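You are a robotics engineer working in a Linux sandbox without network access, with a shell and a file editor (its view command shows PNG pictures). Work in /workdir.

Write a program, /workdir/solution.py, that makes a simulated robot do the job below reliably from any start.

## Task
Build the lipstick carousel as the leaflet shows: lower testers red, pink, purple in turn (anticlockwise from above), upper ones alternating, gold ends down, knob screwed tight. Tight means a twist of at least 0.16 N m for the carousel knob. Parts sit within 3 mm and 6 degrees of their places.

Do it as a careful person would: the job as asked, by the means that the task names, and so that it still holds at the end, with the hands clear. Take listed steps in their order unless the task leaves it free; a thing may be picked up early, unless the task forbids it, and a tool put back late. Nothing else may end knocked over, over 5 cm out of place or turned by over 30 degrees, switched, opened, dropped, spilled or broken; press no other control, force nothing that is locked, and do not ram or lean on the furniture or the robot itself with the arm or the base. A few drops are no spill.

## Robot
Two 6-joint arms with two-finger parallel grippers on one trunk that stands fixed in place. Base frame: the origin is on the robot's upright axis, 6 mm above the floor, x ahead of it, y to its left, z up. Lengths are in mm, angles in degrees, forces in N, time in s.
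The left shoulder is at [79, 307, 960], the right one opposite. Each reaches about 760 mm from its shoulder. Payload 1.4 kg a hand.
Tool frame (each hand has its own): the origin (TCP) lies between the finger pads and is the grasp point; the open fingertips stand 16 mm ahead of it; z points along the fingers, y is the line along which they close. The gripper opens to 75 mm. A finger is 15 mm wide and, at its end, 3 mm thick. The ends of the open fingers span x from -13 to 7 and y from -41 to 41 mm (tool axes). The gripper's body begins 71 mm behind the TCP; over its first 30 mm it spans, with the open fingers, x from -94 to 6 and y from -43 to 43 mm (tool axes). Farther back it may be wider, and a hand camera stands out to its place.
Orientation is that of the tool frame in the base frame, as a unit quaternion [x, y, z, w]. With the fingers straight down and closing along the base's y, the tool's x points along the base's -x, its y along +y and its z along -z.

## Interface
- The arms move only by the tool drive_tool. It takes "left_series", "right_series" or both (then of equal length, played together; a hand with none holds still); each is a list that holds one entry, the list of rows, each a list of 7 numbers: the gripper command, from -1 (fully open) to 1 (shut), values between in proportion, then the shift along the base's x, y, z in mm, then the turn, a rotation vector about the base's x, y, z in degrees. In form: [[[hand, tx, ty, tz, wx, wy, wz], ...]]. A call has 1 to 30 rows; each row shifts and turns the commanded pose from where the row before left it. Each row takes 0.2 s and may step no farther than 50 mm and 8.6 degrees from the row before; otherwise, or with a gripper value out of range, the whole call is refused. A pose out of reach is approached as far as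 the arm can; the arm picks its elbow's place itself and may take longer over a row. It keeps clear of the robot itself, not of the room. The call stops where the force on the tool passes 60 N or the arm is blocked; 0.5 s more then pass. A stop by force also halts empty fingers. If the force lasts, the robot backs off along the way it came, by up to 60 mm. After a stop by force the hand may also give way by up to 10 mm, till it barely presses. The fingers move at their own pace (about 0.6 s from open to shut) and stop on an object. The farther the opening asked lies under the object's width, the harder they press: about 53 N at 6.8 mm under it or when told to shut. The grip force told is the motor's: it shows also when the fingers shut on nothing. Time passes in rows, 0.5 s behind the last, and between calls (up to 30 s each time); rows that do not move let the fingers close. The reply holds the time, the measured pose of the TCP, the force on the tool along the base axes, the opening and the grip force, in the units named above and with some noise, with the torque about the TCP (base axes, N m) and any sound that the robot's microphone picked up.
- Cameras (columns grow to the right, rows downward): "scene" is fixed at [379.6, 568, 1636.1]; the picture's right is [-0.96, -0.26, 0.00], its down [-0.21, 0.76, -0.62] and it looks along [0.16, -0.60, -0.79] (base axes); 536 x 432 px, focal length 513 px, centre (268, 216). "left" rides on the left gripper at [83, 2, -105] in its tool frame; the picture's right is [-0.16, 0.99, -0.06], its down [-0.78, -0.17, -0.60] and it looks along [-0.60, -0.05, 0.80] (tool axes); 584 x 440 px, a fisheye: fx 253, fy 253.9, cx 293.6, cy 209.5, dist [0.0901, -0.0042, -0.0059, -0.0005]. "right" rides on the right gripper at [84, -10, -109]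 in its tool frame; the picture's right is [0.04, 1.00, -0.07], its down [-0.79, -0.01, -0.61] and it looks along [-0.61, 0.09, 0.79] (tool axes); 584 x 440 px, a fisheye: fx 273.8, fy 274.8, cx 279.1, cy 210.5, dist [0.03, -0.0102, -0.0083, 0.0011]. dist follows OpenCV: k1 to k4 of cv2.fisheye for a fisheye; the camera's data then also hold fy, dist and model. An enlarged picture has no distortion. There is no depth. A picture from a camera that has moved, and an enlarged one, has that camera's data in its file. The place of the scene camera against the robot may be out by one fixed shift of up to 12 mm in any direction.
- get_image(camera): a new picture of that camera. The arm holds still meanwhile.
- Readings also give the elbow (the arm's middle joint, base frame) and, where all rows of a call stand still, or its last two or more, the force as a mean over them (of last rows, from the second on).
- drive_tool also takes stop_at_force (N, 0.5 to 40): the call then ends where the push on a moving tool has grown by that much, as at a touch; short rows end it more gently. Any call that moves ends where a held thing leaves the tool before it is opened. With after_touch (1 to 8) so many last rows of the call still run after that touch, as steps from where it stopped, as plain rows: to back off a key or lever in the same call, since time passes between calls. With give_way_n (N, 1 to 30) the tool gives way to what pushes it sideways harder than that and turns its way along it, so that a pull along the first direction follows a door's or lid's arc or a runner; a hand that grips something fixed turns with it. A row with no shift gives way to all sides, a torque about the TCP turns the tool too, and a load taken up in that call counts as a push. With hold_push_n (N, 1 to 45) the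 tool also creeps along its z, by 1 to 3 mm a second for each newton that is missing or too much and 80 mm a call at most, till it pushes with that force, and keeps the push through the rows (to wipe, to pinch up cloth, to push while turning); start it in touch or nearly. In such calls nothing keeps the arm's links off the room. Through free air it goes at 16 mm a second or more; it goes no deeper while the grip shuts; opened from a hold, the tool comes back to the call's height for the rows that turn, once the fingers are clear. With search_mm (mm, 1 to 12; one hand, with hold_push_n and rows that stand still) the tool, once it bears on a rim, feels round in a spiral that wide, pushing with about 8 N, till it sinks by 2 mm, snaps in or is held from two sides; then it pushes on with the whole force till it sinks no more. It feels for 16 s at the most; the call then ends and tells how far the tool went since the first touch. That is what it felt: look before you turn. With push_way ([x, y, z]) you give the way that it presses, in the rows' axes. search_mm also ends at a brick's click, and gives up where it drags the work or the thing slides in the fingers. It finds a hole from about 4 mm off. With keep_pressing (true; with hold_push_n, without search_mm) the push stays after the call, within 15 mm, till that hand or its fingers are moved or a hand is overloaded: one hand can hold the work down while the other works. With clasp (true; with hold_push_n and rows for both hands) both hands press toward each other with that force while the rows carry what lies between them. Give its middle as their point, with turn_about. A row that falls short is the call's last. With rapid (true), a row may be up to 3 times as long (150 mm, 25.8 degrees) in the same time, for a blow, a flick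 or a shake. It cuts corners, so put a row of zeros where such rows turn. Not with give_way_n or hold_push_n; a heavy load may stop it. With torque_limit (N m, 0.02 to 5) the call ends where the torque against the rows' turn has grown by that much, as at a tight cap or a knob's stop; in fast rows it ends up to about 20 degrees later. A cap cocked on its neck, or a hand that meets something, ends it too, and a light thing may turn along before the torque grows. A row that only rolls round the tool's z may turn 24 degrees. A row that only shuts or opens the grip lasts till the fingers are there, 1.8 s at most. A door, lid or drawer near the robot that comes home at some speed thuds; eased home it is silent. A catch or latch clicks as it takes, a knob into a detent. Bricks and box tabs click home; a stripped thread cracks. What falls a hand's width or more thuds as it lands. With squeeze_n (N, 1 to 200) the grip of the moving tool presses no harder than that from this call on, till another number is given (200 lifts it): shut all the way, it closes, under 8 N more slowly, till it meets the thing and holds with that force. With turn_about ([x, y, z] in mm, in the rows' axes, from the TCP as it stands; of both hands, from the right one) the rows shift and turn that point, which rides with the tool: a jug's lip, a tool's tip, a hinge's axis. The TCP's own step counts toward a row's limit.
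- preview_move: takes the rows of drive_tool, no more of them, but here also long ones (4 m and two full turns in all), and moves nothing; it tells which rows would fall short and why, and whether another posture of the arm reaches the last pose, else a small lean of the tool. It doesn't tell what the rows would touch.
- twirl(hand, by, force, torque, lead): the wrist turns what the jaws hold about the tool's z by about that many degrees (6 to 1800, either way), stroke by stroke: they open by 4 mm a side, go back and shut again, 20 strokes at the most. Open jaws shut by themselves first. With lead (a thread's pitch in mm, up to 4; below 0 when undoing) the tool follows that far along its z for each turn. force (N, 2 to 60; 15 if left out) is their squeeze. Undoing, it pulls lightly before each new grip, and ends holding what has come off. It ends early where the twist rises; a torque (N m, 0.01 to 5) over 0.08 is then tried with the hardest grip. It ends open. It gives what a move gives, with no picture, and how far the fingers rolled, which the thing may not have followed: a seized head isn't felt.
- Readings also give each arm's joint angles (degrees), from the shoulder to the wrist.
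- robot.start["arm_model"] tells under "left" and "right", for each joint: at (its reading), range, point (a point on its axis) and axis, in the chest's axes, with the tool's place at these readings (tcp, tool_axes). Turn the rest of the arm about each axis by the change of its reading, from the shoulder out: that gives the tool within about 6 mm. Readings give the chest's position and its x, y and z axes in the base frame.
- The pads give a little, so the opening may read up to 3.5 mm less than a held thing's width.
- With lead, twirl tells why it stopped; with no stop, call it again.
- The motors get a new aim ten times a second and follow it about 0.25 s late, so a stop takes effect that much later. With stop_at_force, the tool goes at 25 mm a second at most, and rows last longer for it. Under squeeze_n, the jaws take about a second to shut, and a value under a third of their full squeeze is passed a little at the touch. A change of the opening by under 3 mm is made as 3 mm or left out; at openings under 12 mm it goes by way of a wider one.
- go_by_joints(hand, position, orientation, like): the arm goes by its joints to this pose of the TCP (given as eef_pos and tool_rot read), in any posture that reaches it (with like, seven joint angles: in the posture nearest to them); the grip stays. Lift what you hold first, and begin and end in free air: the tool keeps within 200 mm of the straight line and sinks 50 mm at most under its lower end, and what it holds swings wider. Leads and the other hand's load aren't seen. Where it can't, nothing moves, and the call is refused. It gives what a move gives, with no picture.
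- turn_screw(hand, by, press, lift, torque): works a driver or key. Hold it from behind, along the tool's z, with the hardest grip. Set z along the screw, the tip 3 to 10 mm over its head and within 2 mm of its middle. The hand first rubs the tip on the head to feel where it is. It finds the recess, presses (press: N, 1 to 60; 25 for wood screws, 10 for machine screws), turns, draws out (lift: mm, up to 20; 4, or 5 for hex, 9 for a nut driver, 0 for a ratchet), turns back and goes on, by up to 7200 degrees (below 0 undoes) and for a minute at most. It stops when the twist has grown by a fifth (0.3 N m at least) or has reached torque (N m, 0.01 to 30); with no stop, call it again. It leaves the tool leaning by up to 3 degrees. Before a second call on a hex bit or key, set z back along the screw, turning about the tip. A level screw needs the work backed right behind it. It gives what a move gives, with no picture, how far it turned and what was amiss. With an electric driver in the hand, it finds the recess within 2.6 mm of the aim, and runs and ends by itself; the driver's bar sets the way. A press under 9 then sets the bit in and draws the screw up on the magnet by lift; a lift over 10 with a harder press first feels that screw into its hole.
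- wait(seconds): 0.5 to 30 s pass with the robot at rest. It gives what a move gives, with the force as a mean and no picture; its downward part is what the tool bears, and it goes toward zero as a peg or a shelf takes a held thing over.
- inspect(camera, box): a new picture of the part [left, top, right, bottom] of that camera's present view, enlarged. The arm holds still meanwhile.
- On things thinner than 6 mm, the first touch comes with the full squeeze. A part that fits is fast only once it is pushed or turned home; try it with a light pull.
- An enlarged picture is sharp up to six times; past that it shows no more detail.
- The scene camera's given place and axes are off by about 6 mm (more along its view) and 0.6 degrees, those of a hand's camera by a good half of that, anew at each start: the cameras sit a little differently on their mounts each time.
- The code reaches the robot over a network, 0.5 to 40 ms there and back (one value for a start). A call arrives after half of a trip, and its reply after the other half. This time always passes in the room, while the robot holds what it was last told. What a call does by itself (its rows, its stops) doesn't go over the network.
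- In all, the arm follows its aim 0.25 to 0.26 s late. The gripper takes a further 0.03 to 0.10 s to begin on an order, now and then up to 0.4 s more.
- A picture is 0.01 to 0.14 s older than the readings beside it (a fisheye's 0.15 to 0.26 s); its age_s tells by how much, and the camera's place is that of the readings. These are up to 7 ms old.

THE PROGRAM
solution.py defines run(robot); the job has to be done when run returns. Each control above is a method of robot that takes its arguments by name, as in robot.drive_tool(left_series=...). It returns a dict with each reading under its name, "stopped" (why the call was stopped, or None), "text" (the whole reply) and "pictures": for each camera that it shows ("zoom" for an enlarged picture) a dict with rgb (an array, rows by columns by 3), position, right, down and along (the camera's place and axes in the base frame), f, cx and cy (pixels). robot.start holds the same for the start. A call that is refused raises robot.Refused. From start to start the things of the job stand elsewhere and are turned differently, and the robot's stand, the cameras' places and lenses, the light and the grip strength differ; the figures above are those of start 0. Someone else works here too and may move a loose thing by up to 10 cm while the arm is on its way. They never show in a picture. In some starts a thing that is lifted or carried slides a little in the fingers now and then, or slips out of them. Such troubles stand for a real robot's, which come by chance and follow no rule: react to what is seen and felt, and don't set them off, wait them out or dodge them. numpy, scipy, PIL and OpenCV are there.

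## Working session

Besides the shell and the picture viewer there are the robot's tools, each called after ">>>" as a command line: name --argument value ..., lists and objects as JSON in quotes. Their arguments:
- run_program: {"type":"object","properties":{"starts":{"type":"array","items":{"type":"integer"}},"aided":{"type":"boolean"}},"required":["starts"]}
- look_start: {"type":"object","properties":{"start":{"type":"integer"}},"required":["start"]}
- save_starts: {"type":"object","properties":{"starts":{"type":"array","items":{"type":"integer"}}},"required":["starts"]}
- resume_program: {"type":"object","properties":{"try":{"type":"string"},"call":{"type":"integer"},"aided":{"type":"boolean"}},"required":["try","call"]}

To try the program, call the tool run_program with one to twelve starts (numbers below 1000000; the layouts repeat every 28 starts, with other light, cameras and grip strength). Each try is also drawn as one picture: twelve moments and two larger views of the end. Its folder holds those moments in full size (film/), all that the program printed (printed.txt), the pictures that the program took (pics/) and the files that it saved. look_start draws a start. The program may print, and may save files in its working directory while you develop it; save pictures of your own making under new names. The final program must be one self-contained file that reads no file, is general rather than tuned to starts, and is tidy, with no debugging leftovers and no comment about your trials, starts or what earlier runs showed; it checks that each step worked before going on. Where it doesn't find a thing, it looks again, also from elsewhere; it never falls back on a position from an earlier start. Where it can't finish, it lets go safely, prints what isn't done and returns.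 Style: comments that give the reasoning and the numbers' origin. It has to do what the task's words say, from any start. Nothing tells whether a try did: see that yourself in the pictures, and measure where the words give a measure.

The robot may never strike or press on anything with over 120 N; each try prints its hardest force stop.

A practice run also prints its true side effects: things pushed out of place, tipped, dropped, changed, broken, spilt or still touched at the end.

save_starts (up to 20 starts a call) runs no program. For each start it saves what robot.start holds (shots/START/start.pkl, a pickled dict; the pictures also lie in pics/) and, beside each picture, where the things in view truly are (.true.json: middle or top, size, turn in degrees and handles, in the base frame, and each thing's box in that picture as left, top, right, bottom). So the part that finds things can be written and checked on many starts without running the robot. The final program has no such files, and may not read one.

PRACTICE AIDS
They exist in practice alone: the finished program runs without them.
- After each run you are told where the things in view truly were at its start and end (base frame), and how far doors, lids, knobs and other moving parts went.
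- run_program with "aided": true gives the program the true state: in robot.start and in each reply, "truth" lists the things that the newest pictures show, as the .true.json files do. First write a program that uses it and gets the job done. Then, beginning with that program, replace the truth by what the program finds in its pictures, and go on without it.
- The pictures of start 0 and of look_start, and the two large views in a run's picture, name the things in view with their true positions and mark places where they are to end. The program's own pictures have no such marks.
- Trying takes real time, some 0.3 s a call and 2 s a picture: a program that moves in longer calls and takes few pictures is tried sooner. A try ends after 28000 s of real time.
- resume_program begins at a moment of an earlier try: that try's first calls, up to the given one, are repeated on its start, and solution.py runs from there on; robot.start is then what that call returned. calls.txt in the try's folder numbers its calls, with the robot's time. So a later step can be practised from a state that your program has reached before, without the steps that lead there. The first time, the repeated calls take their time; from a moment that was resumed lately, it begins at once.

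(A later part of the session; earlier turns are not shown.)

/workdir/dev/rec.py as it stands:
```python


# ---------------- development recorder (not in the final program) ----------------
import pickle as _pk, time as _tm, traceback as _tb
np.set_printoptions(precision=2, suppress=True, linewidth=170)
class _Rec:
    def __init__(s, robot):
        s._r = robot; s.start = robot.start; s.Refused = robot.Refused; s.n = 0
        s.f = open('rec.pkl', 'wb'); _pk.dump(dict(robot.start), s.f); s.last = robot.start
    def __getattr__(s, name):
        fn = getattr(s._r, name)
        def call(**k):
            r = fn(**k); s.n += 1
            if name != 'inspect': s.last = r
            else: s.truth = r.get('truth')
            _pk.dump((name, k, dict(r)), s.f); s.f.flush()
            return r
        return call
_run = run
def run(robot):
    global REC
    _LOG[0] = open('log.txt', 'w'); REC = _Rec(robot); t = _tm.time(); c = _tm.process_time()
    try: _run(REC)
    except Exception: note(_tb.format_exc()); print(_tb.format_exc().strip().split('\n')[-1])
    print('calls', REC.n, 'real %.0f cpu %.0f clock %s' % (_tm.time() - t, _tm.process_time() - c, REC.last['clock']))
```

```bash
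cd /workdir && wc -l src/* && cat dev/build.sh dev/ed.py && cat src/00_head* src/10_kin* src/20_shapes*
```

```text
   146 src/00_head.py
   128 src/10_kin.py
   292 src/20_shapes.py
   382 src/30_vision.py
   202 src/40_arm.py
    86 src/50_calib.py
   256 src/60_bench.py
   114 src/70_plan.py
   394 src/80_build.py
   108 src/85_knob.py
   187 src/90_main.py
  2295 total
#!/bin/bash
# usage: build.sh [extra files...]  -> dev solution with recorder ; build.sh final
cd /workdir
if [ "$1" = final ]; then cat src/[0-9]*.py | grep -v '#D$' > solution.py; else cat src/[0-9]*.py dev/hooks.py "$@" dev/rec.py > solution.py; fi
python -c "import ast;ast.parse(open('solution.py').read())" && wc -l solution.py
import glob
def sub(name,*pairs):
    p=glob.glob('/workdir/src/%s*.py'%name)[0] if not name.startswith('/') else name
    s=open(p).read()
    for a,b in zip(pairs[::2],pairs[1::2]):
        assert s.count(a)>=1,('missing',a)
        s=s.replace(a,b)
    open(p,'w').write(s)
def cut(name,a,b,new):
    p=glob.glob('/workdir/src/%s*.py'%name)[0];s=open(p).read();i=s.index(a);j=s.index(b,i+1) if b else len(s)
    open(p,'w').write(s[:i]+new+s[j:])
"""Builds the lipstick carousel with two soft arms, guided by the hand cameras.

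The leaflet's order: thrust ring, large plate, six testers, spacer tube, thrust
ring, small plate, four testers, sign drum, knob.

The arms' readings are several degrees off, far more than the fits allow.  So
the program first calibrates both arms on the carousel's foot, then finds every
part by matching its outline, and steers each grip and each fit by what the
cameras show: one hand works while the other looks on from the side.

Units are mm, degrees (radians where said), N and s; places are in the base frame.
"""
import copy
import itertools

import cv2
import numpy as np
from scipy import ndimage
from scipy.optimize import linear_sum_assignment
from scipy.sparse.csgraph import shortest_path
from scipy.spatial import ConvexHull, Delaunay
from scipy.spatial.distance import cdist
from scipy.spatial.transform import Rotation

UP = np.array([0.0, 0.0, 1.0])


class Trouble(Exception):
    """A step did not work out; the caller may try it anew."""


class Unfinished(Exception):
    """No further try would help."""


class BadHold(Trouble):
    """The part has to be set down and gripped anew."""


class Lost(Trouble):
    def __init__(self, part):
        super().__init__(f"the {part} is not seen where it should be")
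        self.part = part


# --------------------------------------------------------------------------
# Geometry
# --------------------------------------------------------------------------

def norm(v):
    return np.linalg.norm(v, axis=-1)


def unit(v):
    v = np.asarray(v, float)
    return v / np.maximum(norm(v), 1e-9)[..., None]


def turn(degrees):
    """Matrix of a rotation vector."""
    return cv2.Rodrigues(np.radians(np.asarray(degrees, float)))[0]


def turn_of(matrix):
    """Rotation vector of a matrix."""
    return Rotation.from_matrix(matrix).as_rotvec(degrees=True)


def turn_onto(a, b):
    """The shortest rotation vector that takes direction a to direction b."""
    axis = np.cross(a, b)
    return unit(axis) * np.degrees(np.arctan2(norm(axis), np.dot(a, b)))


def level(heading):
    """The level unit vector of a heading."""
    return np.array([np.cos(np.radians(heading)), np.sin(np.radians(heading)), 0.0])


def bearing(v):
    return np.degrees(np.arctan2(v[1], v[0]))


def wrap(angle, period=360.0):
    return (angle + period / 2) % period - period / 2


def box(xs, ys, zs):
    return np.array(list(itertools.product(xs, ys, zs)), float)


def attitude(heading, tilt, roll=0.0):
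    """Tool axes with the fingers tilted from straight down toward a heading.

    Without roll the jaws close along a level line and the camera hangs under the hand.
    """
    return turn([0, 0, heading]) @ turn([0, -tilt, 0]) @ np.diag([-1.0, 1.0, -1.0]) @ turn([0, 0, roll])


def heading_of(axes):
    return wrap(bearing(axes[:, 1]) - 90.0)


def tilt_of(axes):
    return np.degrees(np.arctan2(-axes[2, 0], -axes[2, 2]))


class Pose:
    """A place p and axes R."""

    def __init__(self, p, R=None):
        self.p = np.array(p, float)
        self.R = np.eye(3) if R is None else np.array(R, float)

    def __matmul__(self, other):
        return Pose(self.p + self.R @ other.p, self.R @ other.R)

    def inverse(self):
        return Pose(-self.R.T @ self.p, self.R.T)

    def out(self, points):
        """Own coordinates to outer ones."""
        return np.asarray(points, float) @ self.R.T + self.p

    def into(self, points):
        """Outer coordinates to own ones."""
        return (np.asarray(points, float) - self.p) @ self.R

    def shifted(self, by):
        return Pose(self.p + by, self.R)

    def turned(self, by, about):
        Q = turn(by)
        return Pose(about + Q @ (self.p - about), Q @ self.R)

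    def plus(self, step):
        """Shifted by step[:3] and turned by step[3:] about its own origin."""
        return Pose(self.p + step[:3], turn(step[3:]) @ self.R)

    def minus(self, other):
        return np.r_[self.p - other.p, turn_of(self.R @ other.R.T)]

    def toward(self, other, share):
        return self.plus(share * other.minus(self))


# --------------------------------------------------------------------------
# An arm's kinematics, and how far its readings are from the truth
# --------------------------------------------------------------------------

JOINTS = [0, 1, 3, 4, 5, 6]      # the third of the seven listed joints is a dummy

# The unknowns of one arm, with their usual values and spreads: six joint offsets
# (the brief's 2 to 6 degrees, mostly in the wrist), sag in degrees per N m of the
# two big joints and of two wrist joints, half the play of the first joint, the
# camera's shift and turn about the fingertips (the shift is small once the
# fingers were seen; the turn is the brief's), and the rest of the arm's trim.
ERROR_MEAN = np.r_[np.zeros(6), 0.06, 0.025, 0.3, 0.95, 0.11, np.zeros(12)]
ERROR_SPREAD = np.r_[0.2, 0.7, 0.8, 3.0, 2.0, 3.0, 0.025, 0.02, 0.15, 0.3, 0.03,
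                     [0.2] * 3, [0.35] * 3, [1.2] * 3, [0.25] * 3]
PLAY, MOUNT, TRIM = 10, slice(11, 17), slice(17, 23)


class Reading:
    """What one arm reads at one moment, and to which side its first joint's play lies."""

    def __init__(self, joints, play, opening):
        self.joints, self.play, self.opening = joints, play, opening


class Kinematics:
    def __init__(self, start, side):
        model, chest = start["arm_model"][side], np.array(start["chest position"])
        self.zero = np.array(model["at"])[JOINTS]
        self.limits = np.array(model["range"], float)[JOINTS]
        self.points = np.array(model["point"])[JOINTS] + chest
        self.axes = unit(np.array(model["axis"])[JOINTS])
        self.tool = Pose(np.array(model["tcp"]) + chest, turn(turn_of(np.array(model["tool_axes"]).T)))
        self.shoulder = np.r_[self.points[0, :2], self.points[1, 2]]
        upper, fore = self.points[2] - self.points[1], self.points[3] - self.points[2]
        self.straight = self.zero[2] - norm(turn_onto(upper, fore))
        # The readings are trimmed so that, with the fingers down, the TCP's place is right on
        # average (hence the brief's few millimetres at several degrees).  The trim is the rigid
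        # step that best undoes the joints' errors there, and nearly linear in them.
        self.middle = np.array([400, self.shoulder[1], 840])
        places = self.middle + box((-120, 0, 70), (-150, 0, 150), (-60, 60))
        postures = [self.solve(Pose(place, attitude(0, 0)), self.zero)[0] for place in places]
        moved = np.vstack([self.jacobian(joints)[1][:3] @ self.slip_slopes(joints) for joints in postures])
        rigid = np.vstack([self.carried(place)[:3] for place in places])
        self.trim = -np.linalg.lstsq(rigid, moved, rcond=None)[0]
        self.errors = ERROR_MEAN.copy()

    def forward(self, joints):
        """The tool's pose, and a point and the axis of each joint."""
        R, t = np.eye(3), np.zeros(3)
        points, axes = np.empty((6, 3)), np.empty((6, 3))
        for i, (point, axis) in enumerate(zip(self.points, self.axes)):
            points[i], axes[i] = R @ point + t, R @ axis
            R = R @ turn(axis * (joints[i] - self.zero[i]))
            t = points[i] - R @ point
        return Pose(t, R) @ self.tool, points, axes

    def jacobian(self, joints):
        """The tool's pose, and its step per degree of each joint."""
        tool, points, axes = self.forward(joints)
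        return tool, np.vstack([np.radians(np.cross(axes, tool.p - points)).T, axes.T])

    def carried(self, place):
        """The step at a place per step of the work space's middle."""
        slopes = np.eye(6)
        slopes[:3, 3:] = np.radians(np.cross(np.eye(3), place - self.middle)).T
        return slopes

    def slip_slopes(self, joints):
        """Each joint's slip per unit of the six offsets and the four sags."""
        tool, points, axes = self.forward(joints)
        # Rough link masses (kg) are enough: the fitted sag takes up their scale.
        masses = np.array([1.0, 1.0, 0.4, 0.4, 0.7])
        centres = np.array([(points[1] + points[2]) / 2, (points[2] + points[3]) / 2,
                            points[4], points[5], tool.out([-40, 0, -95])])
        slopes = np.eye(6, PLAY)
        for j in range(1, 5):
            lever = masses[j - 1:] @ (centres[j - 1:] - points[j])
            slopes[j, 5 + j] = 9.81e-3 * (axes[j, 1] * lever[0] - axes[j, 0] * lever[1])
        return slopes

    def slips(self, joints, errors):
        """True minus read joint angles, apart from the play."""
        tool, jacobian = self.jacobian(joints)
        trim = np.linalg.solve(jacobian, self.carried(tool.p) @ (self.trim @ errors[:PLAY] + errors[TRIM]))
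        # Pictures from a stretched arm show that the trim bends the elbow by +9 or -12 degrees at most.
        return self.slip_slopes(joints) @ errors[:PLAY] + trim / max(1.0, trim[2] / 9, -trim[2] / 12)

    def true_joints(self, reading, errors):
        return reading.joints + self.slips(reading.joints, errors) - np.eye(6)[0] * errors[PLAY] * reading.play

    def truth(self, reading, errors=None):
        """Where the tool really is."""
        return self.forward(self.true_joints(reading, self.errors if errors is None else errors))[0]

    def solve(self, goal, joints, limits=None):
        """Damped Newton steps to the joint angles for a pose; also tells how far it falls short."""
        limits = self.limits if limits is None else limits
        weights = np.r_[1, 1, 1, 5, 5, 5]        # a degree counts like 5 mm
        for _ in range(30):
            joints = np.clip(joints, *limits.T)
            tool, jacobian = self.jacobian(joints)
            miss, J = goal.minus(tool) * weights, jacobian * weights[:, None]
            for _ in range(2):      # a joint that presses on its limit is left out
                step = np.linalg.solve(J.T @ J + 0.01 * np.eye(6), J.T @ miss)
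                J[:, joints == np.where(step < 0, *limits.T)] = 0
            if norm(miss) < 0.03 or np.abs(step).max() < 0.002:
                break
            joints = joints + step * min(1.0, 20.0 / np.abs(step).max())
        return joints, norm(miss)

    def may_reach(self, pose):
        """A quick test: the arm model's links are 610 mm long up to where the last two axes meet."""
        return norm(pose.out([-44, 0, -166]) - self.shoulder) < 610

    def inverse(self, goal, joints):
        """The joint readings at which the tool truly has a pose, and how far it falls short."""
        for _ in range(8):
            slips = self.slips(joints, self.errors)
            limits = self.limits + [2, -2] + slips[:, None]
            # The robot keeps its elbow 8 degrees short of straight; 2 more are spared, as at every limit.
            limits[2, 0] = self.straight + max(10 + slips[2], 7)
            true, short = self.solve(goal, joints + slips, limits)
            before, joints = joints, true - slips
            if np.abs(joints - before).max() < 0.1:
                break
        return joints, short


# --------------------------------------------------------------------------
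# Shapes of the parts and of the hand
# --------------------------------------------------------------------------
# Every part is turned about an upright axis.  A profile lists its corners from
# the underside outward and up: radius, height, whether the corner shows as a
# line inside the outline, and the paint of the face that follows.  The sizes
# were measured on enlarged pictures and hold for a foot of 136 mm; the kit's
# common scale is measured at each start.

FOOT = [(0, 0, 0, None), (68, 0, 0, "maroon"), (68, 7, 0, None), (66.9, 8.6, 0, None), (65.8, 9.5, 0, "maroon"),
        (17, 18, 0, None), (4.9, 18, 0, None), (4.9, 204.2, 0, None), (3.55, 206, 0, None), (3.55, 216.5, 0, None),
        (2.8, 217.6, 0, None), (0, 217.6, 0, None)]
RING = [(5.4, 2, 0, None), (7.5, 0, 1, "steel"), (16.3, 0, 0, None), (16.95, 0.5, 0, "steel"), (16.95, 3.5, 1, "black"),
        (16.95, 5.5, 1, "steel"), (16.95, 8.5, 0, None), (16.3, 9, 0, "steel"), (7.5, 9, 1, None), (5.4, 7, 1, None),
        (5.4, 2, 0, None)]
SPACER = [(5.4, 2, 0, None), (7.5, 0, 0, "maroon"), (10.9, 0, 0, "maroon"), (10.9, 50, 0, "maroon"),
          (5.4, 50, 1, None), (5.4, 40, 0, None)]
DRUM = [(5.4, 2, 0, None), (7.5, 0, 0, "maroon"), (21.95, 0, 0, "maroon"), (21.95, 46, 0, "maroon"),
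        (5.4, 46, 1, None), (5.4, 36, 0, None)]
KNOB = [(4, 8, 0, None), (4, 1.5, 0, None), (5.5, 0, 0, "gold"), (9, 0, 0, "gold"), (9, 3.9, 0, None),
        (14.95, 3.9, 0, "gold"), (14.95, 13.8, 1, None), (14.95, 16.2, 0, None), (14.2, 17.4, 0, "gold"),
        (6.5, 21.6, 0, "gold"), (0, 22, 0, None)]
TESTER = [(0, 0, 0, "gold"), (8.85, 0, 0, None), (9.35, 0.55, 0, "gold"), (9.4, 25.5, 1, "cap"), (9.4, 66, 0, None),
          (9.2, 67.5, 0, None), (6, 69.8, 0, "cap"), (0, 70, 0, None)]
CUP = [(13.3, 4, 0, "cream"), (13.25, 19.4, 0, None), (12.9, 20, 0, None), (11.6, 20, 0, None), (10.1, 18.5, 1, None),
       (10.1, 4, 0, None)]
# One of the rack's cups, with its share of the rack's floor.
SOCKET = [(34, 0, 0, None), (34, 4, 0, None), (13.2, 4, 0, None), (13.2, 19, 0, None), (10, 19, 0, None)]


def plate_profile(radius):
    return [(5.4, 2, 0, None), (7.5, 0, 1, "cream"), (radius, 0, 1, "gold"), (radius, 3.3, 1, "cream"),
            (14, 4, 0, "cream"), (14, 36, 1, "cream"), (5.4, 36, 1, None), (5.4, 26, 0, None)]


class Shape:
    """Turned pieces, each (x, y, profile), and the cylinders (x, y, radius, low, high) that they fill."""

    def __init__(self, pieces, solids, cups=()):
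        self.pieces = [(np.array([x, y, 0.0]), np.array([c[:3] for c in profile], float), [c[3] for c in profile])
                       for x, y, profile in pieces]
        self.solids = np.array(solids, float)
        self.cups = np.array(cups, float)
        self.radius, self.height = self.pieces[0][1][:, :2].max(axis=0)
        self.skin, self.skin_normals, self.skin_paints = self._skin()

    def _skin(self):
        """Points all over the faces, about 5 mm apart (9 on the wide discs)."""
        points, normals, paints = [], [], []
        for centre, corners, faces in self.pieces:
            for (r0, z0, _), (r1, z1, _), paint in zip(corners, corners[1:], faces):
                length = np.hypot(r1 - r0, z1 - z0)
                step = 9.0 if abs(r1 - r0) > 30 else 5.0
                rows = int(np.ceil(length / step))
                for share in (np.arange(rows) + 0.5) / rows:
                    r, z = r0 + share * (r1 - r0), z0 + share * (z1 - z0)
                    out = circle(max(5, int(2 * np.pi * r / step)))
                    points.append(centre + r * out + z * UP)
                    normals.append((out * (z1 - z0) - UP * (r1 - r0)) / length)
                    paints += [paint or ""] * len(out)
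        return np.vstack(points), np.vstack(normals), np.array(paints)

    def outline(self, eye, pixel):
        """Points on the lines seen from eye, about 5 pixels (of that size) apart, their tangents and normals."""
        found = []
        for number, (centre, corners, _) in enumerate(self.pieces):
            e = eye - centre
            run = np.diff(corners[:, :2], axis=0)
            lengths = norm(run)
            normals = np.c_[run[:, 1], -run[:, 0]] / lengths[:, None]
            for k, (r, z, marked) in enumerate(corners[:-1]):
                nr, nz = normals[k]
                # The two lines along which a flank turns away from the eye.
                if abs(nr) > 0.35 and lengths[k] > 2.5:
                    cosine = (r - nz * (e[2] - z) / nr) / max(np.hypot(e[0], e[1]), 1e-6)
                    count = int(np.clip(lengths[k] / (5 * pixel), 1, 40))
                    along = corners[k, :2] + np.outer((np.arange(count) + 0.5) / count, run[k])
                    for sign in (-1, 1) if nr > 0 and abs(cosine) < 1 else ():
                        out = level(bearing(e) + sign * np.degrees(np.arccos(cosine)))
                        found.append(np.c_[centre + np.outer(along[:, 0], out) + np.outer(along[:, 1], UP),
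                                           np.tile(np.r_[nr * UP - nz * out, nr * out + nz * UP, min(number, 1) * 100 + k + 0.5], (count, 1))])
                if k == 0:
                    continue
                # A corner shows where one of its faces is turned away, or as a marked line
                # where both faces are seen at least 2 pixels wide.
                out = circle(int(np.clip(2 * np.pi * r / (5 * pixel), 12, 120 if r > 30 else 60)))
                points = r * out + z * UP
                sight = unit(e - points)
                facing = np.c_[np.sum(sight * out, axis=1), sight[:, 2]] @ normals[k - 1:k + 1].T
                convex = run[k - 1, 0] * run[k, 1] - run[k - 1, 1] * run[k, 0] > 0
                shows = (facing[:, 0] * facing[:, 1] < 0) & convex
                if marked:
                    shows |= (facing * lengths[k - 1:k + 1]).min(axis=1) > min(2 * pixel, 0.8)
                mean = unit(normals[k - 1] + normals[k])
                found.append(np.c_[centre + points, np.cross(UP, out), mean[0] * out + mean[1] * UP,
                                   np.full(len(out), min(number, 1) * 100 + k)][shows])
        found = np.vstack(found)
        return found[:, :3], found[:, 3:6], found[:, 6:9], found[:, 9]


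def circle(count):
    angles = (np.arange(count) + 0.5) * 2 * np.pi / count
    return np.c_[np.cos(angles), np.sin(angles), np.zeros(count)]


def plain_shape(profile):
    radius, height = np.max([c[:2] for c in profile], axis=0)
    return Shape([(0, 0, profile)], [(0, 0, radius, 0, height)])


def plate_shape(radius, count, pitch_radius):
    cups = [pitch_radius * level(360.0 * i / count) + CUP[0][1] * UP for i in range(count)]
    return Shape([(0, 0, plate_profile(radius))] + [(x, y, CUP) for x, y, _ in cups],
                 [(0, 0, radius, 0, 4), (0, 0, 14, 4, 36)] + [(x, y, 13.2, 4, 20) for x, y, _ in cups], cups)


SHAPES = {"foot": Shape([(0, 0, FOOT)], [(0, 0, 68, 0, 9), (0, 0, 30, 9, 16), (0, 0, 5, 9, 204), (0, 0, 3.6, 204, 217)]),
          "ring": plain_shape(RING), "spacer": plain_shape(SPACER), "drum": plain_shape(DRUM),
          "knob": Shape([(0, 0, KNOB)], [(0, 0, 14.9, 3.9, 16.5), (0, 0, 9, 0, 20)]),
          "tester": Shape([(0, 0, TESTER)], [(0, 0, 9.4, 0, 68), (0, 0, 6, 68, 70)]),
          "socket": Shape([(0, 0, SOCKET)], [(0, 0, 34, 0, 4), (0, 0, 13.2, 4, 19)]),
          "carousel": plain_shape([(0, 0, 0, None), (70, 0, 0, None), (70, 30, 0, None), (55, 198, 0, None), (0, 228, 0, None)]),
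          "large plate": plate_shape(69, 6, 52.2), "small plate": plate_shape(59, 4, 42.3)}


class Part:
    """A thing of the kit.  Its pose is that of the middle of its underside."""

    def __init__(self, kind, pose, scale, colour=None):
        self.kind, self.pose, self.scale, self.colour = kind, pose, scale, colour
        self.shape = SHAPES[kind]
        self.sunk = -1.0        # up to this height a cup of the rack hides it
        self.riders = {}        # the testers on a plate, by the numbers of their cups

    def __str__(self):
        return f"{self.colour} {self.kind}" if self.colour else self.kind

    def at(self, pose):
        twin = copy.copy(self)
        twin.pose = pose
        return twin

    @property
    def axis(self):
        return self.pose.R[:, 2]

    @property
    def radius(self):
        return self.scale * self.shape.radius

    @property
    def height(self):
        return self.scale * self.shape.height

    @property
    def middle(self):
        return self.pose.p + self.axis * self.height / 2

    @property
    def top(self):
        return self.pose.p + self.axis * self.height

    @property
    def badge(self):
        """A point amid the part's own paint: on a disc, in a tester's cap, else in the middle."""
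        return self.pose.p + self.axis * (6 if self.shape.radius > 50 else self.height * (0.8 if self.colour else 0.5))

    @property
    def reach(self):
        """The radius of a ball about the middle that holds it all."""
        return np.hypot(self.radius, self.height / 2)

    @property
    def lean(self):
        return norm(turn_onto(UP, self.axis)) if self.axis[2] > -0.9999 else 180.0

    def cloud(self):
        return self.pose.out(self.scale * self.shape.skin)

    def distance(self, points):
        """Of each point from the part's cylinders; below zero inside."""
        local, solids = self.pose.into(points)[:, None], self.scale * self.shape.solids
        aside = norm(local[..., :2] - solids[:, :2]) - solids[:, 2]
        return np.maximum(aside, np.maximum(solids[:, 3] - local[..., 2], local[..., 2] - solids[:, 4])).min(axis=1)

    def hides(self, points, eye, grow):
        """Which points the part's cylinders, grown by that much, hide from eye."""
        a = self.pose.into(points)
        d = self.pose.into(eye) - a
        d[np.abs(d[:, 2]) < 1e-6, 2] = 1e-6
        hidden = np.zeros(len(a), bool)
        dd = d[:, 0] ** 2 + d[:, 1] ** 2 + 1e-9
        for x, y, r, low, high in self.scale * self.shape.solids:
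            ox, oy = a[:, 0] - x, a[:, 1] - y
            nearest = -(ox * d[:, 0] + oy * d[:, 1]) / dd
            half = np.sqrt(np.maximum(nearest ** 2 - (ox ** 2 + oy ** 2 - (r + grow) ** 2) / dd, 0))
            t0, t1 = (low - grow - a[:, 2]) / d[:, 2], (high + grow - a[:, 2]) / d[:, 2]
            enter, leave = np.maximum(nearest - half, np.minimum(t0, t1)), np.minimum(nearest + half, np.maximum(t0, t1))
            # A ray that starts inside a cylinder, as from a rounded corner, has to cross 5 mm of it.
            hidden |= (enter < 1) & (leave > np.where(enter > 0, enter, 5.0 / norm(d)))
        return hidden


class Block:
    """A convex piece of the hand."""

    def __init__(self, corners):
        hull = ConvexHull(corners)
        self.corners = hull.points[hull.vertices]
        planes = np.unique(np.round(hull.equations, 4), axis=0)
        self.normals, self.offsets = planes[:, :3], planes[:, 3]

    def distance(self, points):
        return (points @ self.normals.T + self.offsets).max(axis=1)

    def hides(self, points, eye, grow):
        here = points @ self.normals.T + self.offsets - grow
        there = eye @ self.normals.T + self.offsets - grow
        with np.errstate(divide="ignore", invalid="ignore"):
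            cut = here / (here - there)
        enter = np.where(there < here, cut, 0.0).max(axis=1).clip(0, None)
        return enter < np.where(there > here, cut, 1.0).min(axis=1).clip(None, 1)


FULL_OPENING = 75.0
# A finger's cross sections, measured on side and front views of the hand: tool z,
# its span in tool x, and its thickness outward from the pad.
FINGER = [(16, -5, 6.3, 3), (-9, -26.5, 6.3, 7), (-40, -57, 6.3, 17.5), (-52, -94, 6.3, 20), (-66, -94, 6.3, 20)]


class OpenFingers:
    """The outline of the wide open fingers in their own camera; it tells how that camera sits."""

    # Each line's ends: tool x, distance outward from the pad, tool z.
    LINES = [((6.3, 15.0, -33), (6.3, 8.3, -13)), ((6.3, 6.5, -6), (6.3, 3.5, 13)),
             ((5.8, 2.3, 15.6), (5.8, 0.8, 15.6)), ((4, 0, 16), (-4, 0, 16)), ((-7, 0, 13.5), (-22, 0, -4))]
    solids, radius, height = np.zeros((0, 5)), 50.0, 0.0

    def __init__(self):
        ends = np.array([[(x, sign * (FULL_OPENING / 2 + out), z) for x, out, z in line]
                         for line in self.LINES for sign in (-1, 1)])
        shares = np.linspace(0, 1, 8)[:, None, None]
        self.points = (ends[:, 0] + shares * (ends[:, 1] - ends[:, 0])).reshape(-1, 3)
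        self.tangents = np.tile(unit(ends[:, 1] - ends[:, 0]), (len(shares), 1))
        self.skin = box([6.3], (-40, 40), range(-30, 11, 5))
        self.skin_normals = np.tile([1.0, 0, 0], (len(self.skin), 1))
        self.skin_paints = np.full(len(self.skin), "black")

    def outline(self, eye, pixel):
        return self.points, self.tangents, 0 * self.points, np.arange(len(self.points))


SHAPES["fingers"] = OpenFingers()


class HandShape:
    """The hand in its tool frame, as convex blocks; each finger's blocks ride on its pad."""

    def __init__(self, mount):
        self.fingers = [(sign, Block(np.vstack([box((back, front), (0, sign * thick), [z])
                                                for z, back, front, thick in pair])))
                        for sign in (-1, 1) for pair in zip(FINGER, FINGER[1:])]
        axis, behind = np.array([-44.6, 0, 0]), mount.out([0, 0, -10.5])
        rod = box([0], (-5, 5), (-5, 5))
        self.camera = Block(mount.out(box((-10, 10), (-10, 10), (-21, 0))))
        self.body = [Block(box((-94, 6.3), (-43, 43), (-58, -82))),
                     Block(box((-90, -70), (-20, 20), (-82, -106))),
                     Block(np.vstack([axis + 31 * circle(8) + z * UP for z in (-82, -190)])),
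                     Block(np.vstack([behind + rod, axis + behind[2] * UP + rod])), self.camera]

    def blocks(self, opening):
        """Each block with the shift that it has at this opening."""
        return ([(block, np.array([0, sign * opening / 2, 0])) for sign, block in self.fingers]
                + [(block, np.zeros(3)) for block in self.body])


class HandAt:
    """The hand at a pose, as something that hides things."""

    def __init__(self, shape, pose, opening):
        self.blocks, self.pose = shape.blocks(opening), pose
        self.middle, self.reach = pose.out([-10, 0, -90]), 125.0

    def hides(self, points, eye, grow):
        points, eye = self.pose.into(points), self.pose.into(eye)
        hidden = np.zeros(len(points), bool)
        for block, shift in self.blocks:
            if block.distance((eye - shift)[None])[0] > 12:      # not the camera's own housing
                hidden |= block.hides(points - shift, eye - shift, grow)
        return hidden
```

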